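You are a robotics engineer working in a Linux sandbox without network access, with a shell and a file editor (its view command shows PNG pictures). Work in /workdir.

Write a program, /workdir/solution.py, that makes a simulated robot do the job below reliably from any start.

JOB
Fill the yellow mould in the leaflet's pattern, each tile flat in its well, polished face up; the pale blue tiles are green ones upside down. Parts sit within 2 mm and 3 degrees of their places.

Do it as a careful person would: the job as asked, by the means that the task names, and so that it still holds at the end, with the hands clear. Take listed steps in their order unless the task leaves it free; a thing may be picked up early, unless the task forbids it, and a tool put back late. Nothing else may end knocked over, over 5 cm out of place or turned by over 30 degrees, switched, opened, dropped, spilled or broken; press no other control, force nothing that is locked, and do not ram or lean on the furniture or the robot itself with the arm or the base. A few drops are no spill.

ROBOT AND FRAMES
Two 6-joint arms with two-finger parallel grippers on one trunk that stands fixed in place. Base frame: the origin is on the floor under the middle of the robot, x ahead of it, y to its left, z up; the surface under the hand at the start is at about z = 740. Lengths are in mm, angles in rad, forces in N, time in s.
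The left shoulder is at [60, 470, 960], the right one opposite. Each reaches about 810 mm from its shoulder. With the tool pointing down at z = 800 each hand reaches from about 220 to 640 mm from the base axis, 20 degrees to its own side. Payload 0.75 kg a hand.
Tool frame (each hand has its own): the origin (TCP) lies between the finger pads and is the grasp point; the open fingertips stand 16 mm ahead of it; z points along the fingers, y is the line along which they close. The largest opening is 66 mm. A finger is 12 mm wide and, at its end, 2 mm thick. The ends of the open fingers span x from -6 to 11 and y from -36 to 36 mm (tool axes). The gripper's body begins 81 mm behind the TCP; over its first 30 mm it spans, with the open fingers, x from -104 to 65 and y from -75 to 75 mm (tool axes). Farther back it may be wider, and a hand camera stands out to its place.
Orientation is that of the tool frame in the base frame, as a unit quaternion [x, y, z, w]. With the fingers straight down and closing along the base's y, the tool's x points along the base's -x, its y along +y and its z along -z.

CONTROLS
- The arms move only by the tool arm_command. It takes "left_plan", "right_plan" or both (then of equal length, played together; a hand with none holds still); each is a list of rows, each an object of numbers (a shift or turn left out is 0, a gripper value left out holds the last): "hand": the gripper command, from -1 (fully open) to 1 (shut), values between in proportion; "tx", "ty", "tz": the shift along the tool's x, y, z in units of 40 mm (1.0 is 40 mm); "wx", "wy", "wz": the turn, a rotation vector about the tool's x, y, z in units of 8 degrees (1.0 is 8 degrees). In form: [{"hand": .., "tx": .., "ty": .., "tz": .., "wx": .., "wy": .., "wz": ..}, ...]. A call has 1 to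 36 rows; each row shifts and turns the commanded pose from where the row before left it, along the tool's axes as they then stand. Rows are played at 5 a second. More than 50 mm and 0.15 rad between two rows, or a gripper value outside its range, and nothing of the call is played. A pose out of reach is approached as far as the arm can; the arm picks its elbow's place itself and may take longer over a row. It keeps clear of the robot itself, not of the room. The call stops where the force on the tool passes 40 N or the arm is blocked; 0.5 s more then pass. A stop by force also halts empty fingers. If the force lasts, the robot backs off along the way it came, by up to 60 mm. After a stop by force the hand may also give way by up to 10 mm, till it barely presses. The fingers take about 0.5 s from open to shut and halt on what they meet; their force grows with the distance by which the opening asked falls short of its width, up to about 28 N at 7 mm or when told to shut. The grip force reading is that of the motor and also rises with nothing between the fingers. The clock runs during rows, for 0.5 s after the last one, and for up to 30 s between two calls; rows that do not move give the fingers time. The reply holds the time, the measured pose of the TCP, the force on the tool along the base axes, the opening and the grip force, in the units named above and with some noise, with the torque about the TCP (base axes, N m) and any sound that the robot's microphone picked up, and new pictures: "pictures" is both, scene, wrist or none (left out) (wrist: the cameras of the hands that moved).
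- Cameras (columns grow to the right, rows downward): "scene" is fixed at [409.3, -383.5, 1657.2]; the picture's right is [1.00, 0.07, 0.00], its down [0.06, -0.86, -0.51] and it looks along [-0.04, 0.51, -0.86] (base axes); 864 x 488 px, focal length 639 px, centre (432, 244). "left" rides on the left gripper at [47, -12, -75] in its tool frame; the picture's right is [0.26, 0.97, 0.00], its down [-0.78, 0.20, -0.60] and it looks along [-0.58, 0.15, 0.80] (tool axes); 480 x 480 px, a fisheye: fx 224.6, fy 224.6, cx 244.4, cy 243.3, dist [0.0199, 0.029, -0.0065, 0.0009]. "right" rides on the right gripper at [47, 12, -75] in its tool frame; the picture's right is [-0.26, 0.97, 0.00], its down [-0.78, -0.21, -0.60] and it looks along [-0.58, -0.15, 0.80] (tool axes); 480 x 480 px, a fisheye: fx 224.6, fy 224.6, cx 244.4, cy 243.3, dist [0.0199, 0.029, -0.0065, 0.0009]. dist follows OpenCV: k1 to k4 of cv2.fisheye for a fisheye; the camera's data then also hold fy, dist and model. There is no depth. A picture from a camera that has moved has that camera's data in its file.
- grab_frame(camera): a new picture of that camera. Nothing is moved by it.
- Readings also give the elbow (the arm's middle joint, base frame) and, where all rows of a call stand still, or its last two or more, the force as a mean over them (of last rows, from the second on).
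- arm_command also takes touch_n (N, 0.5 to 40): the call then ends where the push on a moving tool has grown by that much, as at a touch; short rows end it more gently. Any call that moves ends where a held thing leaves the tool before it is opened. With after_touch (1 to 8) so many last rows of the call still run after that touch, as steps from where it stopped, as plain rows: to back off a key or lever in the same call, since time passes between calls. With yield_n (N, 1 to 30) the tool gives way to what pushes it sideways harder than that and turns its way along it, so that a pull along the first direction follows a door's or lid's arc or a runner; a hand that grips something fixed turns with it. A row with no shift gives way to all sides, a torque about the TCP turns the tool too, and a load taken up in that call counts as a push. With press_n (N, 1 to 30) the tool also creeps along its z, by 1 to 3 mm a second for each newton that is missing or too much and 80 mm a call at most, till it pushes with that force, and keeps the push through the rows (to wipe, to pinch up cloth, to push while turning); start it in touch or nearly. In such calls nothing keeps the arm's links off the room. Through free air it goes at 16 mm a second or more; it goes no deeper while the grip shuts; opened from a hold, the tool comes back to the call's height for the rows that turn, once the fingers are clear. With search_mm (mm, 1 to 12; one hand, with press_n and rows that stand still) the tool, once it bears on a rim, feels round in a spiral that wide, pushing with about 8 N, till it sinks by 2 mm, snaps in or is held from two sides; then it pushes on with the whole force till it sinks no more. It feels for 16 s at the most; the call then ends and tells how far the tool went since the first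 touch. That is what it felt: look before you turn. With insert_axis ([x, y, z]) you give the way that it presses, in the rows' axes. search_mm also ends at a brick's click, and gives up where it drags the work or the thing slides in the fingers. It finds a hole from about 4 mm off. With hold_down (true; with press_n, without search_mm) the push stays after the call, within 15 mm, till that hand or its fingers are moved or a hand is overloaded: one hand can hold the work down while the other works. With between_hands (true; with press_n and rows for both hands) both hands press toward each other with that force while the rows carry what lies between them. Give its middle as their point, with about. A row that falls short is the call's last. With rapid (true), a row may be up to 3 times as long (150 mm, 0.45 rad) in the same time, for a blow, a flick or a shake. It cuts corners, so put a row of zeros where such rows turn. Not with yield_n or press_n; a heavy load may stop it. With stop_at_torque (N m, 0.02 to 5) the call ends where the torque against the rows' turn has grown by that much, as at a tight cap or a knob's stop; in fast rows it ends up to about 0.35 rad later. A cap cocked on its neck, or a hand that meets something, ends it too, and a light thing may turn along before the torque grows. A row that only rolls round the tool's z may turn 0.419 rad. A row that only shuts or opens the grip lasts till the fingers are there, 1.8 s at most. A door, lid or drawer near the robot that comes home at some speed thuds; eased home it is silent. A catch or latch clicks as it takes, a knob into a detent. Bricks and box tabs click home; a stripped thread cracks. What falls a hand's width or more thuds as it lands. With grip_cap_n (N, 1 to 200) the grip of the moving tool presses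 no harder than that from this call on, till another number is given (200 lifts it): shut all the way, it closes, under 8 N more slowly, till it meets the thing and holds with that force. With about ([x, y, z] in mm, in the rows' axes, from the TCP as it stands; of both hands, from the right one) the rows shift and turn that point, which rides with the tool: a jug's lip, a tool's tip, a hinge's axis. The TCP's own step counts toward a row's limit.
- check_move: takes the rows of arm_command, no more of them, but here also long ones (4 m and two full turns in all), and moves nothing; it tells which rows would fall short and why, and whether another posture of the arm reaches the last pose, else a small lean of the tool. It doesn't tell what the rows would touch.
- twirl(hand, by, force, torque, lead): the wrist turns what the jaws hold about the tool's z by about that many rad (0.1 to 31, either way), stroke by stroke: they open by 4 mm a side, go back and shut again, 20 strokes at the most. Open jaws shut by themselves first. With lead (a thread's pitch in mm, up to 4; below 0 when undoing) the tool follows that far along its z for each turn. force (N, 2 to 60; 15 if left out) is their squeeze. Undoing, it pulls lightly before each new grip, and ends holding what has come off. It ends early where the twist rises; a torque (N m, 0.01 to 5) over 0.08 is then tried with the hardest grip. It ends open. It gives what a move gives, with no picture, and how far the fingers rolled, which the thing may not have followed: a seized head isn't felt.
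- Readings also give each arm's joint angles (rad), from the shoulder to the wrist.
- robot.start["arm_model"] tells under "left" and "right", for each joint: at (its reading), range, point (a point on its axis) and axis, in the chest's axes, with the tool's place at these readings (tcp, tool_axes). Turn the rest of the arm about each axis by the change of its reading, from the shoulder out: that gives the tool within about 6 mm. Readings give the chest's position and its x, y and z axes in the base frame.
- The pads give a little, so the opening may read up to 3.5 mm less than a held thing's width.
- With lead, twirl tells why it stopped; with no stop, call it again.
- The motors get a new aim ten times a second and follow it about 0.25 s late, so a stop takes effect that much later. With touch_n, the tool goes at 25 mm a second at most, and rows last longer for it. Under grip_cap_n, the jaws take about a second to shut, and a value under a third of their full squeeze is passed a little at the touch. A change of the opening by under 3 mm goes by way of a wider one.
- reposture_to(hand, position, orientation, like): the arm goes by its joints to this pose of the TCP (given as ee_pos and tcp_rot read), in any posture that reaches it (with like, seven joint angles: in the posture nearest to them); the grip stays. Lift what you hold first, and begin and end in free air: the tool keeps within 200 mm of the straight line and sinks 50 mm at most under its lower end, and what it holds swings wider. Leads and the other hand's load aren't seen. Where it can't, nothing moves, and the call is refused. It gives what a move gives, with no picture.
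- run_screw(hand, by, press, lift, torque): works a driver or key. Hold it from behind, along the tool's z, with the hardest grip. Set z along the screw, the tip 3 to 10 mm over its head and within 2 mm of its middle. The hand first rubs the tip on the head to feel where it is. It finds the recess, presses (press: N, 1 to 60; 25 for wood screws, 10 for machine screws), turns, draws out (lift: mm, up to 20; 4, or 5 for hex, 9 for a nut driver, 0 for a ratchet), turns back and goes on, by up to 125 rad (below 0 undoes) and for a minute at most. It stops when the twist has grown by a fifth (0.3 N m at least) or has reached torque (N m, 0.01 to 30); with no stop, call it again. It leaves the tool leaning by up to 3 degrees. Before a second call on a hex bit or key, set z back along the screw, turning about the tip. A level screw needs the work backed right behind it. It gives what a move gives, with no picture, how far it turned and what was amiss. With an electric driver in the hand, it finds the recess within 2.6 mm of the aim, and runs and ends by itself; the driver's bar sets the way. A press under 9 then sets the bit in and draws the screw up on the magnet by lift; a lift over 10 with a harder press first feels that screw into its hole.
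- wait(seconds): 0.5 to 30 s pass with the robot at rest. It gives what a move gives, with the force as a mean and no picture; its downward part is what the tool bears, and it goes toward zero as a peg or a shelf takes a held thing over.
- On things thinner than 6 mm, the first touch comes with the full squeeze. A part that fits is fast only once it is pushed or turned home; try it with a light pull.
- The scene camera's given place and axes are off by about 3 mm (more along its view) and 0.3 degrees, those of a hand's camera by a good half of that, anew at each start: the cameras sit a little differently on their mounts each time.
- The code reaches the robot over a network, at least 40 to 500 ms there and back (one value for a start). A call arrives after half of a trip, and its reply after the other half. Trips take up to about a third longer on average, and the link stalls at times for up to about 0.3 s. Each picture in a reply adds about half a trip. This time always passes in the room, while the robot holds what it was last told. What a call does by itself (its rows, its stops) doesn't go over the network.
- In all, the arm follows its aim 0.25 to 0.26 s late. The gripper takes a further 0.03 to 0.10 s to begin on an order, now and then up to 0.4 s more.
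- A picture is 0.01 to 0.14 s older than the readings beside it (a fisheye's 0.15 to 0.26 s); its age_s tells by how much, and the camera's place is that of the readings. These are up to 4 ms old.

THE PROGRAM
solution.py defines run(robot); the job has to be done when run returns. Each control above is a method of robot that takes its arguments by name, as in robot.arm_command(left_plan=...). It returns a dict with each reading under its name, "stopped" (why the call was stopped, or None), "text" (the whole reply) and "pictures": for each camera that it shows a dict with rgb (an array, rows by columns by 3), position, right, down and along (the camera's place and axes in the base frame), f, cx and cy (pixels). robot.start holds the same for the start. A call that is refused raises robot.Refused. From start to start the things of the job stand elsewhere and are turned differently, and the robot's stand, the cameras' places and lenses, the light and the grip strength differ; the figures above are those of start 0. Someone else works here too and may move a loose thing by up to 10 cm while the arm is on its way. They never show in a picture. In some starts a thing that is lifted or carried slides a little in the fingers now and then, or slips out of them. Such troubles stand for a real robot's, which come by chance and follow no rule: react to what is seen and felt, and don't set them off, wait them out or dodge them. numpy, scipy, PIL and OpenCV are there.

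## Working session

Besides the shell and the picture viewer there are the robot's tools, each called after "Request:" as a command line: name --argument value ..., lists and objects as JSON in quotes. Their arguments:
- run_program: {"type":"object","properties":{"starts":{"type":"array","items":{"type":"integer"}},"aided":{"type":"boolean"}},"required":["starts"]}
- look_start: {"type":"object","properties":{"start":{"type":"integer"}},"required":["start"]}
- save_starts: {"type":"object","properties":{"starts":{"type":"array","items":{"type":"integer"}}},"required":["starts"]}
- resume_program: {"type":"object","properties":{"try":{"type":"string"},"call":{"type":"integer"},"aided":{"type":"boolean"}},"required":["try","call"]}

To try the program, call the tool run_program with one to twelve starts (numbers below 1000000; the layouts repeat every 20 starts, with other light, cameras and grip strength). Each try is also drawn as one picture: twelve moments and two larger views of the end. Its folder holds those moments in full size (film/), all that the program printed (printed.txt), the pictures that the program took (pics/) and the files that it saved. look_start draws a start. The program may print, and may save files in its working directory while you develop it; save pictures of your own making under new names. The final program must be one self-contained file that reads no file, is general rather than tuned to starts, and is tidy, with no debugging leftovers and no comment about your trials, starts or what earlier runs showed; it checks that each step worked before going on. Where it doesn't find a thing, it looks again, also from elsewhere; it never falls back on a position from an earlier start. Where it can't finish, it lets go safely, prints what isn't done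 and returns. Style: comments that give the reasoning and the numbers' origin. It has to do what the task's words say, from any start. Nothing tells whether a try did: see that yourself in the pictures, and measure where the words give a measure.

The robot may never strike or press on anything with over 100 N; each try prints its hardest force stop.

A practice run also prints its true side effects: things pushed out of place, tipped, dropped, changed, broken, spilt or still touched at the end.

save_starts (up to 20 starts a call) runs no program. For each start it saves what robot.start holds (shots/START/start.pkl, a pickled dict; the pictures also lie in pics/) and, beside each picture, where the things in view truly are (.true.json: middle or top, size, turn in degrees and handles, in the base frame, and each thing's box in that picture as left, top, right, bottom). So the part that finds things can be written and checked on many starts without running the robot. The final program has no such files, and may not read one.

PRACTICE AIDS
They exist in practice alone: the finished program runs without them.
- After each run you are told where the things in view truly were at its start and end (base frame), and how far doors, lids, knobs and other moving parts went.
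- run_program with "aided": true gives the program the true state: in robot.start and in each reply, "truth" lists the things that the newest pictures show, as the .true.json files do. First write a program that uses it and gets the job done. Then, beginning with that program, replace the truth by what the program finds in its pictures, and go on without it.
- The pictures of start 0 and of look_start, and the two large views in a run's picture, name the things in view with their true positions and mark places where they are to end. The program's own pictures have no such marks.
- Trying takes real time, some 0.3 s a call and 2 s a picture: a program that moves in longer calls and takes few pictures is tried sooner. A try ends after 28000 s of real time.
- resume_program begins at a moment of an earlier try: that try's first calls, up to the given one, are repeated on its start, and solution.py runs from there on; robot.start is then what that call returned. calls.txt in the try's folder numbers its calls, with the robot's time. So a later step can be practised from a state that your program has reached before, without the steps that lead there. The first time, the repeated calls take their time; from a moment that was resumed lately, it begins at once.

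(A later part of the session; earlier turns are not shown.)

```bash
cd /workdir && python3 build.py x_log.py e10.py; rm -f log.txt; cat src/d_bench.py
```

```text
# ---------------------------------------------------------------- what lies on the table

WORK_MIDDLE, WORK_REACH = (450.0, 100.0), (270.0, 600.0)   # the part of the table that is searched
VIEW_HEIGHT = 950.0     # from here a hand camera shows a whole rack between the open fingers
CARRY_HEIGHT = 808.0    # a carried tile clears those on the racks by 20 mm
UPRIGHT = TABLE + 24    # the middle of a tile that stands on an edge
STRAY = 170.0           # no tile gets farther than this from the racks and the mould
WELLS = [(i, j) for i in (3, 2, 1, 0) for j in range(4)]   # the leaflet's order: far row first


def doubts(sideways, height, tilt, yaw):
    """How far the six parts of a pose may be off; given in mm and degrees."""
    return np.array([sideways, sideways, height, tilt * DEG, tilt * DEG, yaw * DEG])


def quality(shares, least=3):
    """One number for a fit: 1 if all edges were found, 0 if too few of them are in sight."""
    seen = ~np.isnan(shares)
    if seen.sum() < least or not (seen[::2].any() and seen[1::2].any()):
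        return 0.0
    found = np.sort(shares[seen])
    worst = found[int(len(found) > 4)]     # of many edges, one may be unclear
    return (found.mean() + worst) / 2 - 0.1 * (len(found) < 4)


def rating(pic, thing, shares, least, tiles):
    """The quality of a fit, allowing for what pictures of this kind of thing show badly."""
    score = quality(shares, least)
    if thing.colour == "shaded":   # behind one side stands the other, equally dark hand
        worst = np.argmin(np.nan_to_num(shares[:4], nan=-1))
        faint, shares[worst] = np.nan_to_num(shares[worst]), np.nan
        return 0.77 * quality(shares, least) + 0.23 * faint
    if thing.kind == "mould":      # a blurred picture doesn't show the ribs' tops
        shares[4:6] = np.nan
        score = max(score, quality(shares, least) - 0.2)
        # Its edges also fit a whole well off. A dropped tile may explain one odd well.
        return score - max(0.3 * len(wrong_wells(pic, thing, tiles)) - 0.2, 0)
    return score


def over_rails(rack, P, margin):
    """Which of these points are over one of the rack's two pairs of rails, or this near to it."""
    x, y, _ = apply(inv(rack.T), P).T
    return (abs(x) < RAILS[0] + margin) & (abs(abs(y) - RACK_ROW) < RAILS[1] + margin)


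def note_face(pic, tile):
    """A pale face may be the lamp's glare: it gets the colour that it shows in good light."""
    if tile.colour in ("blue", "cream") and tilt_of(tile.T) < 35 * DEG:
        tile.colour = next((colour for colour in ("green", "red", "cream")
                            if face_share(pic, tile, [colour]) > 0.5), tile.colour)


class Bench:
    """The two arms and the map of the table, which every picture brings up to date."""

    def __init__(self, robot):
        self.robot = robot
        self.arms = self.left, self.right = Arm(robot, "left"), Arm(robot, "right")
        self.mould, self.racks, self.loose = None, [], []
        self.charted = []     # things whose place the fixed camera gave, and that still lie there
        self.x_range = None   # of the racks and the mould: so far, the table is free to use
        self.parked = set()

    def empty_wells(self):
        return [well for well in WELLS if well not in self.mould.filled]

    def other(self, arm):
        return self.right if arm is self.left else self.left

    def park(self, arm):
        """Draws a hand back to its own side, where the other arm can't meet it."""
        if arm not in self.parked:
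            arm.travel(shift(290, 440 * arm.side, 900) @ DOWN, 900)
            self.parked.add(arm)

    def go(self, arm, T, grip=None):
        """Takes one hand to a pose over the table, with the other one out of its way."""
        self.park(self.other(arm))
        self.parked.discard(arm)
        arm.travel(T, CARRY_HEIGHT, grip)

    def view(self, arm, x, y, height=VIEW_HEIGHT):
        """Looks down on this spot, or toward it from as near as the arm gets."""
        self.go(arm, arm.drawn_in(shift(x - 15, y, height) @ DOWN, 25), None if arm.held else OPEN)
        pic = self.look(arm)
        if not arm.fixes:
            pic.balance()
            arm.table = pic.table
        return pic

    def look(self, arm):
        pic = arm.look()
        if arm.held:
            self.check_held(arm, pic)
        return pic

    def match(self, pic, thing, doubt, reach=0, enough=0.5):
        """Finds the thing in the picture, up to reach mm from where it was. Returns the quality.

        The thing stays where it was unless that is more than enough.
        """
        before, guesses = thing.T, [thing.T]
        tiles = [tile.T for tile in self.loose if tile is not thing]
        if reach:
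            # Where the two hands meet, their readings disagree by up to 25 mm, also in depth.
            depths = range(-24, 37, 12) if thing.colour == "shaded" else [0]
            hits = [hit for depth in depths
                    for hit in find(pic, thing.colour, before @ shift(0, 0, depth), reach, 0.4)[:4]]
            hits.sort(key=lambda hit: distance(hit[1], before) / 400 - hit[0])
            guesses = [T for _, T in hits[:4]] + guesses
        searches = [(5, 3, 2, 1.5, 1.5), (10, 7, 4, 2.5, 1.5, 1.5)]
        searches += [(24, 18, 12, 7, 4, 2.5, 1.5, 1.5)] * (thing.kind == "mould")
        best, least = (0, before), 3 if thing.kind == "tile" or reach > 30 else 2
        for guess in guesses:
            for reaches in searches:
                thing.T = guess
                score = rating(pic, thing, fit(pic, thing, doubt, tiles, reaches), least, tiles)
                score -= thing.kind == "mould" and distance(thing.T, before) > reach + 12
                if score > best[0] and (thing.kind != "tile" or not reach or
                                        face_share(pic, thing, LOOKS[thing.colour]) > 0.3):
                    best = score, thing.T
                if best[0] > 0.93:
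                    break
            if best[0] > (0.85 if thing.colour == "shaded" else 0.6):   # its depth is in doubt
                break
        thing.T = best[1] if best[0] > enough else before
        if best[0] > enough:
            note_face(pic, thing)
        return best[0]

    def sight(self, arm, thing, reach=0, pic=None):
        """Measures the thing, and the tile in the hand, with the hand's camera.

        As the thing's height and level are known, the picture also corrects those of the hand.
        """
        pic = pic or self.look(arm)
        before = thing.T
        if thing.level is None:
            doubt = doubts(6, 6, 4, 4) if reach else doubts(2, 2, 1.5, 2)
        else:
            doubt = doubts(6, 3, 0.8 if arm.fixes else 4, 4) if reach else doubts(2, 1.5, 0.4, 1.5)
        if self.match(pic, thing, doubt, reach) <= 0.5:
            if thing.colour == "cream":
                pic.table = pic.table * SHADOW
            # Someone may have moved it by 10 cm; that far off, a tile could be another one.
            # Just where it was expected, three of four edges will do.
            if (self.match(pic, thing, doubt, reach + (10 if thing.kind == "tile" else 110)) <= 0.5
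                    and self.match(pic, thing, doubt, 4, enough=0.33) <= 0.33):
                raise Trouble(f"the {thing.kind} isn't seen")
        if thing.level is not None:
            true = flat(*thing.T[:2, 3], thing.level, yaw_of(thing.T))
            noise = doubts(500, 1, 1, 90) if thing.kind == "tile" else doubts(500, 0.5, 0.3, 90)
            # The hand is at most 25 mm off its reading; a greater gap means the thing was moved.
            if thing in self.charted and distance(before @ inv(thing.T) @ pic.T, pic.T) < 35:
                true, noise = before, doubts(3, 0.5, 0.3, 0.7)
            pic.T = true @ inv(thing.T) @ pic.T
            thing.T = true
            arm.note_fix(pic.T @ inv(arm.mount), noise)
        if arm.held:
            arm.held.T = arm.pose @ arm.grasp
        return pic

    def check_held(self, arm, pic):
        """Measures how the tile sits in the fingers, where it may have slid."""
        tile = arm.held
        tile.T = arm.pose @ arm.grasp
        if not arm.grips:
            raise Trouble("the tile has left the fingers")
        # What lies behind the tile changes and can mislead, so the grasp stands while it fits.
        if quality(fit(pic, tile, doubts(0.1, 0.1, 0.1, 0.1), [], (1.5,))) < 0.7:
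            little, much = doubts(1.5, 1.5, 1.5, 1), doubts(5, 5, 8, 5)
            if all(self.match(pic, tile, doubt, reach) <= 0.5
                   for doubt, reach in ((little, 0), (much, 0), (much, 20))):
                raise Trouble("the tile in the fingers isn't seen")
        arm.grasp = inv(arm.pose) @ tile.T
        note_face(pic, tile)
        pic.hide(tile)

    def chart(self, pic):
        """Looks for those of the mould and the racks that haven't been found yet."""
        for kind, wanted in (("mould", 1), ("rack", 2)):
            known = self.racks if kind == "rack" else [self.mould] * (self.mould is not None)
            if len(known) == wanted:
                continue
            middle = flat(*WORK_MIDDLE, TABLE + HALF[kind][2], 0)
            for _, T in find(pic, kind, middle, WORK_REACH, 0.45)[:3]:
                thing = Thing(kind, T)
                doubt = doubts(8, 0, 0, 3) if pic.dist is None else doubts(12, 10, 4, 4)
                if (len(known) < wanted and all(distance(T, k.T) > 200 for k in known)
                        and np.nansum(fit(pic, thing, doubt, [])[:4]) > 2.2):
                    thing.T = flat(*thing.T[:2, 3], thing.level, yaw_of(thing.T))
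                    known.append(thing)
                    self.mould = thing if kind == "mould" else self.mould
                    self.charted += [thing] * (pic.dist is None)

    def first_map(self):
        """Finds the mould and the racks; with the hands' cameras if the fixed one fails to."""
        pic = Picture(self.robot.start["pictures"]["scene"])
        pic.balance()
        self.chart(pic)
        for x, y in itertools.product((450, 330), (130, 420, -130)):
            if self.mould and len(self.racks) == 2:
                break
            self.chart(self.view(self.left if y > 0 else self.right, x, y, 1000))
        if not self.mould:
            raise Trouble("the mould isn't found")
        xs = np.concatenate([thing.corners()[:, 0] for thing in self.racks + [self.mould]])
        self.x_range = xs.min(), xs.max()

    def read_pattern(self):
        """The colour for each well, once two drawings or two views of the leaflet agree."""
        places = np.array([(430, 0), (430, 100), (430, -100), (380, 200), (380, -200), (480, 0)])
        places = places + (0, self.mould.T[1, 3])      # it stands somewhere behind the mould
        views = itertools.chain(
            (Picture(data) for data in self.robot.start["pictures"].values()),
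            (self.view(self.left if y > 0 else self.right, x, y, 1000) for x, y in places))
        votes = Counter()
        for pic in views:
            votes.update(read_leaflet(pic))
            for pattern, count in votes.items():
                if count >= votes.total() - count + 2:
                    return {(3 - k // 4, 3 - k % 4): colour for k, colour in enumerate(pattern)}
        raise Trouble("the leaflet can't be read")

    def support(self, T):
        """The height of the middle of a tile that lies flat here, or None if it can't lie flat."""
        corners = apply(T, [(x, y, 0) for x in (-22, 22) for y in (-22, 22)])
        if any(over_rails(rack, T[:3, 3], -3) for rack in self.racks):
            return RAIL_TOP + 4
        if all(thing.outside(corners).min() > 0 for thing in self.racks + [self.mould]):
            return TABLE + 4
        return None

    def filled_like(self, colour):
        return [well for well, tile in self.mould.filled.items()
                if LOOKS[tile.colour] == LOOKS[colour]]

    def is_seated(self, pic, tile, clear):
        """Whether a find is really a seated tile of its colour; if unclear, parts of several."""
        eye, grid = pic.T[:3, 3], np.argwhere(np.ones((5, 5))) * 10 - 20
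        rays = apply(tile.T, np.c_[grid, np.full(25, 4)]) - eye
        behind = apply(inv(self.mould.T), eye + rays * (WELL_FLOOR + 8 - eye[2]) / rays[:, 2:])
        alike = [np.all(behind[:, :2] // PITCH + 2 == well, axis=1).mean()
                 for well in self.filled_like(tile.colour)]
        return (max(alike, default=0) if clear else sum(alike)) > 0.75

    def scan(self, pic, x, y, reach=230):
        """The tiles outside the wells that this picture shows around a spot, with scores."""
        eye, found = pic.T[:3, 3], []

        def at(T, height):
            return pose(T[:3, :3], eye + (height - eye[2]) / (T[2, 3] - eye[2]) * (T[:3, 3] - eye))

        # Where shaded cream is looked for, patches of well-lit table match as well, by up to 0.8.
        for colour, light, least in (("red", 1, 0.55), ("blue", 1, 0.55), ("cream", 1, 0.55),
                                     ("cream", SHADOW, 0.85)):
            rest = copy.copy(pic)      # seated tiles of this colour would mask one lying on them
            rest.usable, rest.table = pic.usable.copy(), pic.table * light
            for well in self.filled_like(colour):
                rest.hide(Thing(colour, placed(self.mould, well)))
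            for score, T in find(rest, colour, flat(x, y, RAIL_TOP, 0), reach, least)[:12]:
                levels = [h for h in (RAIL_TOP + 4, TABLE + 4) if self.support(at(T, h)) == h]
                tile = Thing(colour, at(T, levels[0] if levels else RIB_TOP + 6))
                tile.level = levels[0] if levels else None
                near = min(thing.outside(tile.T[:3, 3]) for thing in self.racks + [self.mould])
                if near > STRAY or self.is_seated(pic, tile, True):
                    continue
                doubt = doubts(3, 0.3, 0.3, 4) if levels else doubts(4, 5, 8, 6)
                fitted = self.match(pic, tile, doubt)
                # On a rack nothing else has a tile's colour; elsewhere the edges have to agree.
                if (score + fitted > (0.75 if tile.level == RAIL_TOP + 4 else 1.35)
                        and not self.is_seated(pic, tile, fitted > 0.9)):
                    found.append((score + fitted, tile))
        return found

    def scan_upright(self, pic, x, y):
        """The tiles that this picture shows standing on an edge, as one that falls upright may.

        Their faces are dim and mirror what is near; only the top edge keeps its colour. So each
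        patch that the map doesn't explain is tried as such a tile, in every turn that shows a face.
        """
        for well in self.mould.filled:
            pic.hide(Thing("green", placed(self.mould, well)))
        for tile in self.loose:
            if tile.level == RAIL_TOP + 4:
                pic.hide(tile)
        grid, patches, found = np.arange(-230, 231, 2), set(), []
        labels = pic.labels(np.stack(np.broadcast_arrays(x + grid, y + grid[:, None], UPRIGHT), -1))
        for ground in ({"table", "mould"}, {"table", "mould", "rack"}):
            odd = among(labels, set(COLOURS) - ground).astype(np.uint8)
            odd = cv2.morphologyEx(odd, cv2.MORPH_OPEN, np.ones((5, 5)))
            _, _, stats, middles = cv2.connectedComponentsWithStats(odd)
            area = 4 * stats[:, cv2.CC_STAT_AREA]      # that of a face is 2300 mm2
            middles = (x, y) + grid[0] + 2 * middles[(area > 500) & (area < 3500)]
            patches.update(map(tuple, middles[middles[:, 0] < self.x_range[1]]))   # not the leaflet
        top = np.linspace([(-24, -20, 0)], [(-24, 20, 0)], 9)
        for patch, askew in itertools.product(patches, np.arange(-70, 71, 20) * DEG):
            yaw = np.arctan2(*(pic.T[:2, 3] - patch)[::-1]) + askew
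            tile = Thing("green", flat(*patch, UPRIGHT, yaw) @ turn(0, np.pi / 2, 0))
            tile.level = None
            if self.match(pic, tile, doubts(4, 4, 4, 10)) > 0.75:     # a lying tile gets up to 0.7
                colours = pic.labels(apply(tile.T, top))
                found += [tile] * int(among(colours, GREENISH + ["red", "cream"]).mean() > 0.5)
        return found

    def survey(self, everywhere):
        """Looks the table over from above, from more places as long as tiles are missing.

        Returns a missing tile that two views show standing on an edge, or None.
        """
        wanted = len(self.empty_wells()) - sum(bool(arm.held) for arm in self.arms)
        spots = [(thing, thing.T[:2, 3]) for thing in [self.mould] + self.racks]
        usual = len(spots)
        spots += [(self.mould, self.mould.T[:2, 3] + way) for way in ((40, 50), (-40, -50))]
        spots += [(None, xy) for xy in itertools.product((330, 560), (-300, -60, 180, 420, 620))]
        self.loose, found, views = [], [], []
        for k, (thing, (x, y)) in enumerate(spots):
            if k >= usual and len(self.loose) >= wanted and not everywhere:
                break
            arm = self.left if y > 0 or thing is self.mould else self.right
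            pic = self.view(arm, x, y)
            if thing:
                self.sight(arm, thing, 60, pic)
            views.append((pic, x, y))
            # What lies on the mould can be told from what lies in it only from straight above.
            found += [(score, tile) for score, tile in self.scan(pic, x, y)
                      if thing is self.mould or self.mould.outside(tile.T[:3, 3]) > 10]
            self.loose = []
            for score, tile in sorted(found, key=lambda hit: -hit[0]):
                if all(distance(tile.T, known.T) > 30 for known in self.loose):
                    self.loose.append(tile)
        self.charted = []
        if len(self.loose) < wanted or everywhere:
            upright = [self.scan_upright(*view) for view in views]
            for some, others in itertools.combinations(upright, 2):
                for tile in some:
                    if any(distance(tile.T, other.T) < 20 for other in others):
                        return tile
        return None
```

```bash
cd /workdir && sed -n 1,340p src/e_job.py
```

```text
# ---------------------------------------------------------------- handling the tiles

GRIP_DEPTH = 4.5    # of the fingertips below a tile's top: they don't fit between seated tiles
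HOVER = 30.0        # above a tile, for the picture that the grasp is aimed by
PICK_OPENINGS = (64.0, 56.0)           # the narrow one fits where something lies close by
RELEASE_OPENING = 59.0
LEANS = np.arange(-45, 36, 5) * DEG    # a leaning hand reaches farther,
LEANING = (LEANS / DEG) ** 2 / 25      # but grips less surely and sees less; in units of effort
REGRIP = 20.0                          # what it costs in these units to put a tile down on the way

# A well has 0.75 mm of play, about what the arm scatters by. So the tile goes in tilted, with
# its lowest corner toward the wells that are still empty: that corner dips into the well well
# clear of its walls and is then pushed up to them, and the tile drops flat when it is let go.
LOW = np.array([-1.0, 1.0])
LOW_CORNER = np.r_[24 * LOW, -4.0]
TILT = turn(*np.cross(UP, unit(np.r_[LOW, 0])) * 9 * DEG)
MAX_DEPTH = 7.5       # deeper fingertips land on the ribs before that corner is in
EASY_REACH = 600.0    # from the shoulder, for a hand that needn't lean
EASY_NEAR = 300.0     # the least x at which the hand clears the platform however it is turned
RUN_UP = 8.0          # between the fingers and the mould's rim as they go down to push it
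MAX_SETBACKS = 8      # for one well


def grasp_pose(T, side, lean, above=0.0):
    """The tool's pose for gripping a tile at T; a leaning fingertip has one corner lower."""
    depth = GRIP_DEPTH - 2.5 * abs(np.sin(lean)) - above
    return (T @ shift(0, 0, 4 - depth) @ turn(0, 0, side * np.pi / 2) @ DOWN
            @ turn(0, lean, 0) @ shift(*-TIP))


def entry(mould, well, sideways, height):
    """The tilted tile with its low corner so far toward the well's corner, and over the ribs."""
    corner = np.r_[LOW * (24 + np.asarray(sideways)), RIB_TOP + height - WELL_FLOOR - 4]
    return placed(mould, well) @ shift(*corner) @ TILT @ shift(*-LOW_CORNER)


def grip_depth(arm):
    """How far below the held tile's top the fingertips reach."""
    return 4 - apply(inv(arm.grasp), TIP + [(-TIP_HALF, 0, 0), (TIP_HALF, 0, 0)])[:, 2].min()


def holding(arm, tip=0.0):
    """The tool's pose in the frame of the place where it is to put its tile.

    If the hand is tipped about the line on which its fingers close, the tile stands on one edge.
    """
    tool = inv(arm.grasp)
    return shift(0, 0, 24 * abs(np.sin(tip))) @ turn(*tip * tool[:3, 1]) @ tool


def best_quarter(arm, T, above, tip=0.0):
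    """(effort, turn): the easiest of the four turns in which the held tile can come to T."""
    hold, turns = holding(arm, tip), [turn(0, 0, k * np.pi / 2) for k in range(4)]
    return min(((arm.effort(T @ Q @ hold, raised(T @ Q @ hold, above)), Q) for Q in turns),
               key=lambda option: option[0])


class Job(Bench):
    def __init__(self, robot):
        super().__init__(robot)
        self.pattern = {}
        self.home = None         # where the mould lay when the robot first touched it
        # What has been tried for the present well, so that the next try goes another way.
        self.failures, self.handovers = [], Counter()

    def failed_near(self, G, angle=np.pi):
        return sum(distance(G, F) < 20 and abs(wrap(yaw_of(G) - yaw_of(F), np.pi)) < angle
                   for F in self.failures)

    def obstacles(self, P, tile):
        """The height of what the map has at these points beside a tile, or within 4 mm of them."""
        seated = [Thing("green", placed(self.mould, well)) for well in self.mould.filled]
        near = [other for other in seated + self.loose if 0 < distance(other.T, tile.T) < 80]
        heights = [(thing.outside(P) < 4) * thing.corners()[:, 2].max()
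                   for thing in self.racks + [self.mould] + near]
        heights += [over_rails(rack, P, 4) * RAIL_TOP for rack in self.racks]
        return np.maximum(np.max(heights, axis=0), TABLE)

    def best_side(self, arm, T, lean, tile=None):
        """(effort, side) of the easiest grasp at T; of a tile, one where the fingers have room.

        Sides count quarter turns. A far tile may be taken askew, so that the hand leans straight
        toward the shoulder; the fingers turn it square as they shut.
        """
        tips = TIP + [(x, y, 0) for x in (-TIP_HALF, TIP_HALF) for y in (-35, -27, 27, 35)]
        skews = (0, -0.2, 0.2) if tile and lean < -30 * DEG else (0,)
        options = []
        for side, skew in itertools.product(range(4), skews):
            G = grasp_pose(T, side + skew, lean)
            effort = arm.effort(G, grasp_pose(T, side + skew, lean, HOVER))
            if tile and effort < np.inf:
                P = apply(G, tips)
                effort += 8 * max(0, (self.obstacles(P, tile) - P[:, 2]).max())
                effort += 15 * self.failed_near(G, 45 * DEG) + 50 * abs(skew)
            options.append((effort, side + skew))
        return min(options)

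    def efforts(self, arm, T, tile=None):
        """For each of the leans, the effort with which this arm holds a tile at T."""
        return np.array([self.best_side(arm, T, lean, tile)[0] for lean in LEANS])

    def placing(self, well):
        """For each arm, its efforts at this well. The tile's tilt suits the left arm."""
        target = entry(self.mould, well, 0, 0)
        return {arm: self.efforts(arm, target) + 8 * (arm is self.right) for arm in self.arms}

    def best_arm(self, placing):
        return min(self.arms, key=lambda arm: (LEANING + placing[arm]).min())

    def grip(self, arm, tile, side, lean):
        """From over a tile just sighted, guides the open fingers down beside it and shuts them."""
        for attempt in range(6):      # the height has to be closest: it decides the grip's depth
            miss = inv(grasp_pose(tile.T, side, lean)) @ arm.pose
            along, across, high = turn(0, lean, 0)[:3, :3] @ (apply(miss, TIP) - TIP)
            turned = np.linalg.norm(rotvec(miss[:3, :3])) / DEG
            slack = max(1, attempt / 2)    # a finger may have come to rest on something
            if abs(high) < slack and abs(across) < 2.5 and abs(along) < 3.5 and turned < 2 * slack:
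                break
            if np.hypot(along, across) > 12 or turned > 8 or high > HOVER + 12:
                if arm.posture(grasp_pose(tile.T, side, lean)) is None:
                    raise Trouble("the tile isn't where it can be gripped so")
                arm.step(grasp_pose(tile.T, side, lean, HOVER))
                self.sight(arm, tile, 15)
            else:
                arm.settle(grasp_pose(tile.T, side, lean), (2, 2, 0.7, 1.5), tile.T[:3, :3])
                self.sight(arm, tile)
        else:
            raise Trouble("the fingers don't get to the tile")
        arm.play([arm.aim], SHUT, still=0)
        if not arm.grips:
            raise Trouble("the grip missed the tile")
        # Shutting centres the tile between the fingers and squares it with them.
        grasp = inv(arm.pose) @ tile.T
        across = max(itertools.chain(grasp[:3, :2].T, -grasp[:3, :2].T), key=lambda axis: axis[1])
        normal = grasp[:3, 2]
        arm.grasp = pose(rot(normal * (np.cross(across, (0, 1, 0)) @ normal)) @ grasp[:3, :3],
                         grasp[:3, 3] * (1, 0, 1))
        arm.held = tile

    def pick(self, arm, tile, lean):
        """Takes a loose tile and lifts it clear."""
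        side = self.best_side(arm, tile.T, lean, tile)[1]
        G = grasp_pose(tile.T, side, lean)
        opening = PICK_OPENINGS[self.failed_near(G, 45 * DEG) % 2]
        self.failures.append(G)     # unless it ends in the well
        self.go(arm, grasp_pose(tile.T, side, lean, HOVER), grip_for(opening))
        self.sight(arm, tile, 30)
        if arm.posture(grasp_pose(tile.T, side, lean)) is None:
            return      # it lies off its place on the map, and that calls for another plan
        self.grip(arm, tile, side, lean)
        self.loose.remove(tile)
        tile.level = None
        arm.step(raised(arm.pose, 25))

    def let_go(self, arm, away):
        arm.held = None
        arm.play([arm.aim], grip_for(RELEASE_OPENING), still=1)
        arm.step(shift(*away) @ arm.pose)

    def carry(self, arm, T, above, tip=0.0):
        """Brings the tile over the pose T, turned by the quarter turns that suit the arm best."""
        arm.grasp = arm.grasp @ inv(best_quarter(arm, T, above, tip)[1])
        self.go(arm, raised(T @ holding(arm, tip), above))

    def check_face(self, arm):
        """Finds out afresh which face of a green tile in the fingers is up."""
        arm.held.colour = "blue"
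        self.look(arm)
        if arm.held.colour == "blue":       # tipped a little, a face no longer mirrors the lamp
            arm.step(min((arm.pose @ turn(tip, 0, 0) for tip in (-0.3, 0.3)), key=arm.stretch))
            self.look(arm)

    def insert(self, arm, well):
        """Puts the held tile into this well, unless it turns out to show another colour."""
        tile, mould = arm.held, self.mould

        def move(sideways, height, within, tries=3):
            goal = entry(mould, well, sideways, height) @ holding(arm)
            if not arm.reaches(goal):
                raise Trouble("the well is out of reach")
            arm.settle(goal, within, mould.T[:3, :3], tries)

        def state(reach=0):
            """Where the low corner is, as entry counts it, and by what angle the tile is askew."""
            self.sight(arm, mould, reach)
            if grip_depth(arm) > MAX_DEPTH + 0.5:
                raise Trouble("the tile has slid up between the fingers")
            T = inv(placed(mould, well)) @ tile.T
            corner = apply(T, LOW_CORNER)
            return (corner[:2] * LOW - 24, corner[2] + WELL_FLOOR + 4 - RIB_TOP,
                    abs(yaw_of(T @ inv(TILT))) / DEG)

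        self.carry(arm, entry(mould, well, -2, 0), 70)    # high enough to see most of the mould
        if tile.colour == "green":
            self.check_face(arm)
        off = np.linalg.norm(state(30)[0])
        if tile.colour != self.pattern[well]:
            return
        if off > 15:
            move(-2, 30, (3, 3, 3, 2))
            state(10)
        self.note_home()      # each tile pushes the mould along by a millimetre or two
        # The low corner starts 3 mm from both walls, dips as far below the ribs' tops, and is then
        # aimed a little past the walls, so that it ends against them.
        move(-2.3, 12, 0, 1)
        pushes = 0
        for _ in range(8):
            move(-2.3, 3.5, (1.5, 1.5, 1.8, 0.6))
            sideways, height, askew = state()
            if abs(sideways + 2.3).max() > 2.0 or height > 7 or askew > 1.0:
                continue
            move(-2.0, -2.8, (9, 9, 1.0, 9))
            for _ in range(2):
                move(1.5, -3.3, (1.3, 1.3, 1.2, 9))
                sideways, height, askew = state()
                # The walls stop the corner at 0.75; one that is farther or higher rides on a rib.
                if height > -1.4 or sideways.max() > 1.8 or askew > 1.6:
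                    break
                # A gap that outlasts pushes is the picture's error: the mould merely slides along.
                if sideways.min() > -1.0 - 0.7 * pushes:
                    self.let_go(arm, 25 * UP)
                    return self.seat(arm, tile, well)
                pushes += 1
            arm.step(raised(arm.pose, 3.5 - height))
        raise Trouble("the tile doesn't go into its well")

    def stands_out(self, arm, well):
        """For the mould's x and y: whether the tile in this well may rest on a rib that way.

        The camera looks from the side of the low corner, which is in, across the tile.
        """
        mould, T = self.mould, arm.pose
        side = np.sign(mould.T[:3, :2] @ LOW @ T[:3, 1])
        ray, eye = T[:3, :3] @ (-0.05, -0.3 * side, 1), apply(T, arm.mount[:3, 3])
        spot = apply(placed(mould, well), 4 * UP)
        T = arm.drawn_in(shift(*spot - eye + ray * (eye - spot)[2] / ray[2]) @ T, -5)
        if clear_of_platform(T):
            arm.step(T)
        pic, tile = self.sight(arm, mould, 10), mould.filled[well]
        tile.T = placed(mould, well)
        if face_share(pic, tile, ["mould"]) > 0.15:
            raise Trouble("the tile isn't in its well")
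        sides = sides_in_place(pic, tile.T)
        return np.fmin(sides[:2], sides[2:]) != 1

    def straddle(self, well, axis, height, way=(0, 0)):
        """Lowers open fingers to this height on both sides of a well, along the mould's x or y.

        Returns the arm that did, or None if neither gets there and on along the way.
        """
        def goal(side, lean, above=0.0):
            lowest = WELL_FLOOR + 8 - GRIP_DEPTH - (TIP_HALF - 2.5) * abs(np.sin(lean))
            return grasp_pose(placed(self.mould, well), side, lean, height - lowest + above)

        def cost(arm, side, lean):
            G = goal(side, lean)
            effort = arm.effort(G, raised(G, 25), shift(*way, 0) @ G)
            return effort + 8 * abs(lean) + (arm is self.right)

        options = itertools.product(self.arms, (1 - axis, 3 - axis), LEANS)
        arm, side, lean = min(options, key=lambda option: cost(*option))
        if cost(arm, side, lean) == np.inf:
            return None
        self.go(arm, goal(side, lean, 70), OPEN)
        self.sight(arm, self.mould, 30)
        above = 10
        for _ in range(6):
            arm.settle(goal(side, lean, above), (1, 1, 0.6, 0.7), np.eye(3))
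            self.sight(arm, self.mould)
            miss = difference(arm.pose, goal(side, lean))
            if np.all(abs(miss) < doubts(1.3, 0.7, 0.8, 0.8)):
                break
            above = 10 * (np.hypot(*miss[:2]) > 5)
        if np.any(abs(miss) > doubts(3, 2, 2, 2)):
            raise Trouble("the fingers don't get to the well")
        return arm

    def pinch(self, arm, opening):
        """Closes the fingers this far. The robot may report that what they met has given way."""
        with suppress(Trouble):
            arm.play([arm.aim], grip_for(opening))

    def seat(self, arm, tile, well):
        """Checks that the tile lies in its well, and nudges it in if it doesn't.

        The fingers close just above the seated tiles: they push what stands out toward the
        well's middle, and pass over it once it has dropped. With no arm given, they do so at once.
        """
        self.mould.filled[well] = tile
        self.mould.doubtful.add(well)
        try:
            out = self.stands_out(arm, well) if arm else np.ones(2, bool)
            for _ in range(2):
                if not out.any():
                    break
                for axis in np.argsort(~out):
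                    if nudging := self.straddle(well, axis, WELL_FLOOR + 8 + 1.2):
                        arm = nudging
                        self.pinch(arm, 45)
                        self.let_go(arm, 25 * UP)
                if arm is None:
                    raise Trouble("the well is out of reach")
                out = self.stands_out(arm, well)
        except Trouble:
            del self.mould.filled[well]
            raise
        if not out.any():
            self.mould.doubtful.remove(well)
        self.failures, self.handovers = [], Counter()

    def may_slide(self, way, gap):
        """Whether the mould can go this way and keep this gap to what lies around it."""
        corners = self.mould.corners()[[0, 2, 6, 4], :2]
        rim = np.vstack([np.linspace(a, b, 12) for a, b in zip(corners, np.roll(corners, 1, 0))])
        P = np.vstack([rim + share * way for share in (0.3, 0.6, 1)])
        return all(thing.outside(P).min() > gap for thing in self.racks + self.loose)

    def slide(self, arm, way):
        """Moves the hand along the table in short steps, each of which corrects its height."""
        start, steps = arm.pose, int(np.hypot(*way) / 25) + 1
        for share in np.linspace(0, 1, steps + 1)[1:]:
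            arm.step(shift(*share * way, 0) @ start)

    def shift_mould(self):
        """Slides the mould if its empty wells are too far or too near for a steady hand."""
        mould, before = self.mould, self.mould.T
        wells = np.array([placed(mould, well)[:2, 3] for well in self.empty_wells()])

        def strain(way):      # the tile's tilt suits the left arm
            far = np.min([np.linalg.norm(wells + way - arm.shoulder[:2], axis=1)
                          + 35 * (arm is self.right) for arm in self.arms], axis=0).max()
            return max(far - EASY_REACH, 2 * (EASY_NEAR - (wells + way)[:, 0].min()), 0)

        def free(way):
            x = mould.corners()[:, 0] + way[0]
            on_table = self.x_range[0] - 12 < x.min() and x.max() < self.x_range[1] + 17
            return on_table and self.may_slide(way, 18)
```

```bash
cd /workdir && sed -n 341,670p src/e_job.py
```

```text
        stay = np.zeros(2)
        if strain(stay) < 60:
            return
        ways = map(np.array, itertools.product(range(-150, 41, 10), range(-80, 121, 10)))
        way = min([stay, *filter(free, ways)], key=lambda way: strain(way) + 0.1 * np.hypot(*way))
        row = 0 if way[0] < 0 else 3      # drawn by its leading row, it follows straight
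        if strain(way) > strain(stay) - 20 or any((row, j) in mould.filled for j in range(4)):
            return
        if arm := self.straddle((row, 2), 1, WELL_FLOOR + 1.3):
            if distance(mould.T, before) > 40:
                raise Trouble("the mould has been moved")
            self.note_home()
            self.pinch(arm, PITCH - 2.5)      # a light grip on the ribs beside that well
            self.slide(arm, way)
            mould.T = shift(*way, 0) @ mould.T
            self.let_go(arm, 25 * UP)
            self.sight(arm, mould, 60, self.view(arm, *mould.T[:2, 3]))

    def note_home(self):
        if self.home is None:
            self.home = self.mould.T

    def astray(self):
        """How far the mould has come from there."""
        return 0 if self.home is None else distance(self.mould.T, self.home)

    def push_home(self):
        """Pushes the full mould toward its old place, with both open fingers against its rim.

        The push aims through the mould's middle, so it doesn't turn it; and within 27 degrees of
        square to the rim, so the fingers don't slip along it. Returns whether there was a way.
        """
        mould, before = self.mould, self.mould.T
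        rest = apply(inv(before), self.home[:3, 3])[:2]
        for axis in np.argsort(-abs(rest)):
            square, along = np.eye(2)[[axis, 1 - axis]]
            length = abs(rest[axis])
            if length < 15:
                break
            heading = np.sign(rest) * square + np.clip(rest / length, -0.5, 0.5) * along
            ahead, spot = before[:2, :2] @ heading, -heading * (mould.half[0] + RUN_UP + TIP_HALF)
            tips = apply(before, [(*spot + y * along, 0) for y in (-35, 35)])
            if (not self.may_slide(length * ahead, 6)
                    or any(thing.outside(tips).min() < 15 for thing in self.racks + self.loose)):
                continue
            way = (RUN_UP + length) * ahead
            if arm := self.straddle(spot / PITCH + 1.5, 1 - axis, TABLE + 3.2, way):
                if distance(mould.T, before) > 30:
                    raise Trouble("the mould has been moved")
                self.slide(arm, way)
                mould.T = shift(*length * ahead, 0) @ mould.T
                self.slide(arm, -RUN_UP * ahead)      # rising against the rim would lift it
                self.sight(arm, mould, 60, self.view(arm, *mould.T[:2, 3]))
                return True
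        return False

    def free_spots(self, giver, taker):
        """Places where one arm may put a tile down for the other, or for itself; handiest first.

        On the table a tile needs 34 mm around it and the open fingers 36; 65 mm leave a clear view.
        """
        slots = [rack.T @ shift(x, y, RAIL_TOP + 4 - rack.T[2, 3]) for rack in self.racks
                 for x, y in SLOTS]
        spots = [(T, 0) for T in slots if all(distance(T, tile.T) > 55 for tile in self.loose)]
        xs, ys = np.arange(self.x_range[0] + 40, 520, 20), range(-300, 301, 10)   # both arms' reach
        for x, y in itertools.product(xs, ys):
            room = min(thing.outside((x, y)) for thing in self.racks + [self.mould] + self.loose)
            if room > 42:
                yaw = np.arctan2(y - taker.shoulder[1], x - taker.shoulder[0])
                spots.append((flat(x, y, TABLE + 4, wrap(yaw, np.pi / 2)), max(0, 65 - room)))

        def strain(T, tight):
            far = [np.linalg.norm(T[:2, 3] - arm.shoulder[:2]) for arm in (taker, giver)]
            return max(far[0], far[1] - 60, 450) + 2 * max(0, EASY_NEAR - T[0, 3]) + 3 * tight

        return [T for T, _ in sorted(spots, key=lambda spot: strain(*spot))]

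    def set_down(self, arm, well, planned=None):
        """Puts the held tile where it can be taken again for this well."""
        tile = arm.held
        spots = self.free_spots(arm, self.best_arm(self.placing(well)) if well else arm)
        spots = [planned] * (planned is not None) + spots
        # If no place is within reach with the tile level, it goes down tipped and falls flat.
        for tip, spot in itertools.product(sorted(np.arange(-5, 6) / 5, key=abs), spots):
            if best_quarter(arm, spot, 110, tip)[0] < np.inf:
                break
        else:
            raise Trouble("there is no free place for the tile")
        beside = min(self.racks + [self.mould], key=lambda thing: thing.outside(spot[:3, 3]))
        place = inv(beside.T) @ spot
        self.carry(arm, spot, 110, tip)
        with suppress(Trouble):     # a tile that can't be measured has to be put down all the same
            self.sight(arm, beside, 20)
        if not arm.grips:
            raise Trouble("the tile has left the fingers")
        spot = beside.T @ place
        arm.step(raised(spot, 15) @ holding(arm, tip))
        with suppress(Trouble):     # it may touch down early
            arm.settle(raised(spot, 0.3) @ holding(arm, tip), (3, 3, 1, 2), np.eye(3))
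        self.let_go(arm, 30 * UP)
        tile.T, tile.level = spot, spot[2, 3]
        self.loose.append(tile)

    def hand_over(self, giver, well):
        """Turns the held tile over: the other hand takes it from below, across the first grip."""
        tile, taker = giver.held, self.other(giver)
        lean = LEANS[np.argmin(LEANING + np.minimum(self.placing(well)[taker], 2 * REGRIP))]
        over = turn(np.pi, 0, 0)
        # The hands meet midway between the arms, high enough to be level over the work even if
        # the tile arrives 15 mm too low.
        facing = shift(400, 0, 925) @ turn(-giver.side * np.pi / 2, 0, 0)
        across = int(abs(giver.grasp[1, 1]) > 0.7)
        options = []
        for roll, side in itertools.product(np.arange(8) * np.pi / 4, (across, across + 2)):
            T = facing @ turn(0, 0, roll)
            G = grasp_pose(T @ over, side, lean)
            effort = giver.effort(T @ inv(giver.grasp))
            effort += taker.effort(raised(G, -15), grasp_pose(T @ over, side, lean, 120))
            effort += 3 * G[0, 0]      # a camera that looks toward the wall sees the tile best
            options.append((effort + 2 * self.handovers[roll, side], roll, side))
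        effort, roll, side = min(options)
        if effort == np.inf:
            raise Trouble("the tile can't be handed over")
        self.handovers[roll, side] += 1
        self.park(taker)
        self.parked.clear()
        giver.travel(facing @ turn(0, 0, roll) @ inv(giver.grasp), 910)
        self.look(giver)
        turned = Thing("shaded", tile.T @ over)
        turned.level = None
        taker.travel(grasp_pose(turned.T, side, lean, 110), 910, grip_for(66))
        taker.step(grasp_pose(turned.T, side, lean, 55))
        self.sight(taker, turned, 40)
        self.grip(taker, turned, side, lean)
        turned.colour = "green"    # this is checked before it goes in
        self.let_go(giver, 60 * tile.T[:3, 2])
        taker.step(shift(*60 * turned.T[:3, 2]) @ taker.pose)

    def plan(self, well):
        """The way to this well: (tile, arm, lean, where to put it down for a new grip or None).

        The tiles are shared out among all empty wells of the colour, so that each stays with a
        well that its arm reaches.
        """
        colour = self.pattern[well]
        placings = [self.placing(w) for w in self.empty_wells() if self.pattern[w] == colour]
        tiles = [tile for tile in self.loose if LOOKS[tile.colour] == LOOKS[colour]]

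        @functools.cache
        def relays(giver, taker):
            return [(T, self.efforts(giver, T), self.efforts(taker, T))
                    for T in self.free_spots(giver, taker)[:3]]

        def ways(tile, picking, placing):
            taker = self.best_arm(placing)
            for arm in self.arms:
                if tile.colour == "blue":
                    after = np.minimum(placing[self.other(arm)], 2 * REGRIP) + LEANING
                    yield picking[arm] + after.min(), arm, None
                    continue
                yield picking[arm] + placing[arm], arm, None
                for T, giving, taking in relays(arm, taker):
                    after = REGRIP + LEANING + taking + placing[taker]
                    yield picking[arm] - LEANING / 2 + giving + after.min(), arm, T

        costs, plans = np.zeros((len(tiles), len(placings))), []
        for tile, row in zip(tiles, costs):
            picking = {arm: LEANING + self.efforts(arm, tile.T, tile) for arm in self.arms}
            best = [min(ways(tile, picking, placing), key=lambda way: way[0].min())
                    for placing in placings]
            row[:] = [min(cost.min(), 1e3) for cost, _, _ in best]
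            cost, arm, spot = best[0]
            plans.append((tile, arm, LEANS[cost.argmin()], spot) if row[0] < 1e3 else None)
            if plans[-1]:
                # This well comes first. A tile that has dropped is in the way, so it goes first.
                row[0] += 50 * self.failed_near(tile.T) - 100 * (tile.level != RAIL_TOP + 4) - 1e4
        if not any(plans):
            raise Trouble(f"no {colour} tile can be brought to the next well")
        rows, columns = linear_sum_assignment(costs)
        return plans[rows[columns.argmin()]]

    def fill(self, well):
        """Makes the next move toward filling this well."""
        colour, spot = self.pattern[well], None
        if not any(arm.held for arm in self.arms):
            home = placed(self.mould, well)
            for tile in self.loose:      # one that lies all but in the well needs only a nudge
                askew = abs(wrap(yaw_of(tile.T) - yaw_of(home), np.pi / 2))
                if (tile.colour == colour and distance(tile.T, home) < 7 and askew < 8 * DEG
                        and not self.failed_near(home)):
                    self.failures.append(home)
                    self.loose.remove(tile)
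                    return self.seat(None, tile, well)
            self.shift_mould()
            tile, arm, lean, spot = self.plan(well)
            self.pick(arm, tile, lean)
        arm = self.left if self.left.held else self.right
        if not arm.held:
            return
        if arm.held.colour == "blue":
            self.hand_over(arm, well)
        elif (arm.held.colour == colour and spot is None and grip_depth(arm) < MAX_DEPTH and
              best_quarter(arm, entry(self.mould, well, 0, 0), 70)[0] < np.inf):
            self.insert(arm, well)
        else:
            self.set_down(arm, well, spot)

    def back_off(self):
        """Opens the empty hands, and draws the working ones back along their fingers."""
        for arm in self.arms:
            if not arm.grips:
                arm.held = None
            if not arm.held:
                arm.play([arm.aim], OPEN)
            if arm not in self.parked:
                arm.step(arm.pose @ shift(0, 0, -30))

    def topple(self, tile):
        """Tips over a tile that stands on an edge, toward the side where it has more room.

        The shut fingertips pass through it 10 mm under its top, well above all that lies flat.
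        """
        middle, normal = tile.T[:3, 3], unit(tile.T[:3, 2] * (1, 1, 0))

        def stroke(way, side, lean):
            return [grasp_pose(shift(*middle + along * way + 14 * UP), side, lean)
                    for along in (-30, 20)]

        def cost(arm, way, side, lean):
            room = min(thing.outside(middle + 55 * way)
                       for thing in self.racks + [self.mould] + self.loose)
            return arm.effort(*stroke(way, side, lean)) + 8 * abs(lean) - min(room, 20) / 4

        options = itertools.product(self.arms, (normal, -normal), range(4), LEANS)
        arm, *how = min(options, key=lambda option: cost(*option))
        start, end = stroke(*how)
        self.go(arm, raised(start, 40), SHUT)
        arm.settle(start, (4, 4, 3, 5), np.eye(3))
        self.slide(arm, (end - start)[:2, 3])
        arm.step(raised(end, 40))

    def recover(self, well, setbacks):
        """Looks at things afresh. Every other time, a tile that can be measured stays in hand."""
        self.back_off()
        for arm in self.arms:
            if arm.held:
                with suppress(Trouble):
                    self.sight(arm, self.mould, 60, self.view(arm, *self.mould.T[:2, 3]))
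                    if setbacks % 2:
                        return
                if not arm.grips:
                    raise Trouble("the tile has left the fingers")
                self.set_down(arm, well)
        # A false find may hide a lost tile, so at some point the whole table is searched anyway.
        if upright := self.survey(everywhere=setbacks == MAX_SETBACKS // 2):
            self.topple(upright)
            self.survey(everywhere=False)

    def check_all(self):
        """A last look at the whole mould: a well that shows another colour counts as empty."""
        for well in sorted(self.mould.doubtful):
            self.seat(None, self.mould.filled[well], well)
        pic = self.sight(self.left, self.mould, 60, self.view(self.left, *self.mould.T[:2, 3]))
        for well, tile in list(self.mould.filled.items()):
            tile.T = placed(self.mould, well)
            wrong = [name for name in ("mould", "red", "green") if name != tile.colour]
            if face_share(pic, tile, wrong) > 0.5:
                del self.mould.filled[well]
                raise Trouble("a well doesn't show its tile")

    def finish(self):
        self.check_all()
        for _ in range(4):
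            if self.astray() < 33 or not self.push_home():     # 50 mm would count as out of place
                break

    def work(self):
        """Fills well after well, and looks afresh after each setback."""
        self.first_map()
        self.pattern = self.read_pattern()
        moves, setbacks, unsure = Counter(), Counter(), True
        while True:
            well = next(iter(self.empty_wells()), None)
            moves[well] += 1
            try:
                if unsure:
                    self.recover(well, setbacks[well])
                    unsure = False
                if well is None:
                    return self.finish()
                if moves[well] > 4 * MAX_SETBACKS:
                    raise Trouble("the tile doesn't get to its well")
                self.fill(well)
            except (Trouble, self.robot.Refused) as trouble:
                print(f"Setback: {trouble}")
                setbacks[well] += 1
                unsure = True
                if setbacks[well] > MAX_SETBACKS:
                    raise

    def withdraw(self):
        """Leaves the hands empty and clear of the work."""
        with suppress(Trouble, self.robot.Refused):
            self.back_off()
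        for arm in sorted(self.arms, key=lambda arm: not arm.held):
            with suppress(Trouble, self.robot.Refused):
                if arm.held:
                    self.set_down(arm, None)
            with suppress(Trouble, self.robot.Refused):
                self.park(arm)


def named(wells):
    return ", ".join(f"{4 - i}/{4 - j}" for i, j in wells) + " (row/column from the far left)"


def run(robot):
    job = Job(robot)
    try:
        job.work()
    except (Trouble, robot.Refused) as trouble:
        empty = job.empty_wells() if job.mould else WELLS
        print(f"Not done: {trouble}. Still to fill: {named(empty) if empty else 'none'}")
    if job.mould and job.mould.doubtful:
        print(f"A tile may not lie flat in: {named(sorted(job.mould.doubtful))}")
    if job.astray() > 45:
        print(f"The mould is left {job.astray():.0f} mm from its place.")
    job.withdraw()
```

Request:
run_program --starts '[208,213]'

```text
start 208: the program ran to its end; ended at 868 s after 365 calls; force stops 0; side effects: none; picture: runs/031_start208/film.png
truly, at the start (base frame, mm): sample mould middle [400.0, 114.0, 744.0], turned 164.0 degrees; red mosaic tile middle [500.0, 412.0, 760.0], turned -89.0 degrees; green mosaic tile middle [260.0, 409.0, 760.0], turned -88.0 degrees; green mosaic tile middle [470.0, -103.0, 760.0], turned -97.0 degrees; cream mosaic tile middle [420.0, 499.0, 760.0], turned -92.0 degrees; green mosaic tile middle [260.0, 498.0, 760.0], turned -95.0 degrees; red mosaic tile middle [549.0, -115.0, 760.0], turned -93.0 degrees; cream mosaic tile middle [340.0, 497.0, 760.0], turned -89.0 degrees; green mosaic tile middle [420.0, 411.0, 760.0], turned -88.0 degrees; green mosaic tile middle [301.0, -174.0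, 760.0], turned -96.0 degrees; cream mosaic tile middle [391.0, -94.0, 760.0], turned -95.0 degrees; red mosaic tile middle [340.0, 410.0, 760.0], turned -86.0 degrees; green mosaic tile middle [381.0, -182.0, 760.0], turned -98.0 degrees; cream mosaic tile middle [500.0, 499.0, 760.0], turned -90.0 degrees; green mosaic tile middle [311.0, -87.0, 760.0], turned -94.0 degrees; green mosaic tile middle [460.0, -191.0, 760.0], turned -96.0 degrees
truly, at the end (base frame, mm): sample mould middle [400.0, 114.0, 744.0], turned 164.0 degrees; red mosaic tile middle [500.0, 412.0, 760.0], turned -89.0 degrees; green mosaic tile middle [260.0, 409.0, 760.0], turned -88.0 degrees; green mosaic tile middle [470.0, -103.0, 760.0], turned -97.0 degrees; cream mosaic tile middle [420.0, 499.0, 760.0], turned -92.0 degrees; green mosaic tile middle [260.0, 498.0, 760.0], turned -95.0 degrees; red mosaic tile middle [549.0, -115.0, 760.0], turned -93.0 degrees; cream mosaic tile middle [340.0, 497.0, 760.0], turned -89.0 degrees; green mosaic tile middle [420.0, 411.0, 760.0], turned -88.0 degrees; green mosaic tile middle [301.0, -174.0, 760.0], turned -96.0 degrees; cream mosaic tile middle [325.0, 288.0, 744.0], turned -26.0 degrees; red mosaic tile middle [340.0, 410.0, 760.0], turned -86.0 degrees; green mosaic tile middle [381.0, -182.0, 760.0], turned -98.0 degrees; cream mosaic tile middle [500.0, 499.0, 760.0], turned -90.0 degrees; green mosaic tile middle [335.0, 185.0, 752.0], turned 0.0 degrees; green mosaic tile middle [460.0, -191.0, 760.0], turned -96.0 degrees

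start 213: the program ran to its end; ended at 930 s after 370 calls; force stops 0; side effects: none; picture: runs/031_start213/film.png
truly, at the start (base frame, mm): sample mould middle [486.0, 207.0, 744.0], turned 25.0 degrees; red mosaic tile middle [636.0, 441.0, 760.0], turned -95.0 degrees; green mosaic tile middle [397.0, 463.0, 760.0], turned -94.0 degrees; green mosaic tile middle [501.0, -18.0, 760.0], turned -87.0 degrees; cream mosaic tile middle [566.0, 535.0, 760.0], turned -98.0 degrees; green mosaic tile middle [407.0, 552.0, 760.0], turned -101.0 degrees; red mosaic tile middle [581.0, -15.0, 760.0], turned -82.0 degrees; cream mosaic tile middle [486.0, 542.0, 760.0], turned -95.0 degrees; green mosaic tile middle [556.0, 448.0, 760.0], turned -94.0 degrees; green mosaic tile middle [348.0, -117.0, 760.0], turned -86.0 degrees; cream mosaic tile middle [422.0, -23.0, 760.0], turned -84.0 degrees; red mosaic tile middle [477.0, 456.0, 760.0], turned -93.0 degrees; green mosaic tile middle [427.0, -111.0, 760.0], turned -88.0 degrees; cream mosaic tile middle [645.0, 527.0, 760.0], turned -97.0 degrees; green mosaic tile middle [342.0, -30.0, 760.0], turned -84.0 degrees; green mosaic tile middle [507.0, -105.0, 760.0], turned -85.0 degrees
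truly, at the end (base frame, mm): sample mould middle [487.0, 207.0, 744.0], turned 25.0 degrees; red mosaic tile middle [636.0, 441.0, 760.0], turned -95.0 degrees; green mosaic tile middle [397.0, 463.0, 760.0], turned -94.0 degrees; green mosaic tile middle [406.0, 94.0, 750.0], turned -141.0 degrees; cream mosaic tile middle [566.0, 535.0, 760.0], turned -98.0 degrees; green mosaic tile middle [407.0, 552.0, 760.0], turned -101.0 degrees; red mosaic tile middle [581.0, -15.0, 760.0], turned -82.0 degrees; cream mosaic tile middle [486.0, 542.0, 760.0], turned -95.0 degrees; green mosaic tile middle [556.0, 448.0, 760.0], turned -94.0 degrees; green mosaic tile middle [362.0, 152.0, 744.0], turned 114.0 degrees; cream mosaic tile middle [425.0, -23.0, 760.0], turned -86.0 degrees; red mosaic tile middle [477.0, 456.0, 760.0], turned -93.0 degrees; green mosaic tile middle [422.0, -84.0, 758.0], turned -88.0 degrees; cream mosaic tile middle [645.0, 527.0, 760.0], turned -97.0 degrees; green mosaic tile middle [342.0, -30.0, 760.0], turned -84.0 degrees; green mosaic tile middle [503.0, -172.0, 749.0], turned 58.0 degrees
```

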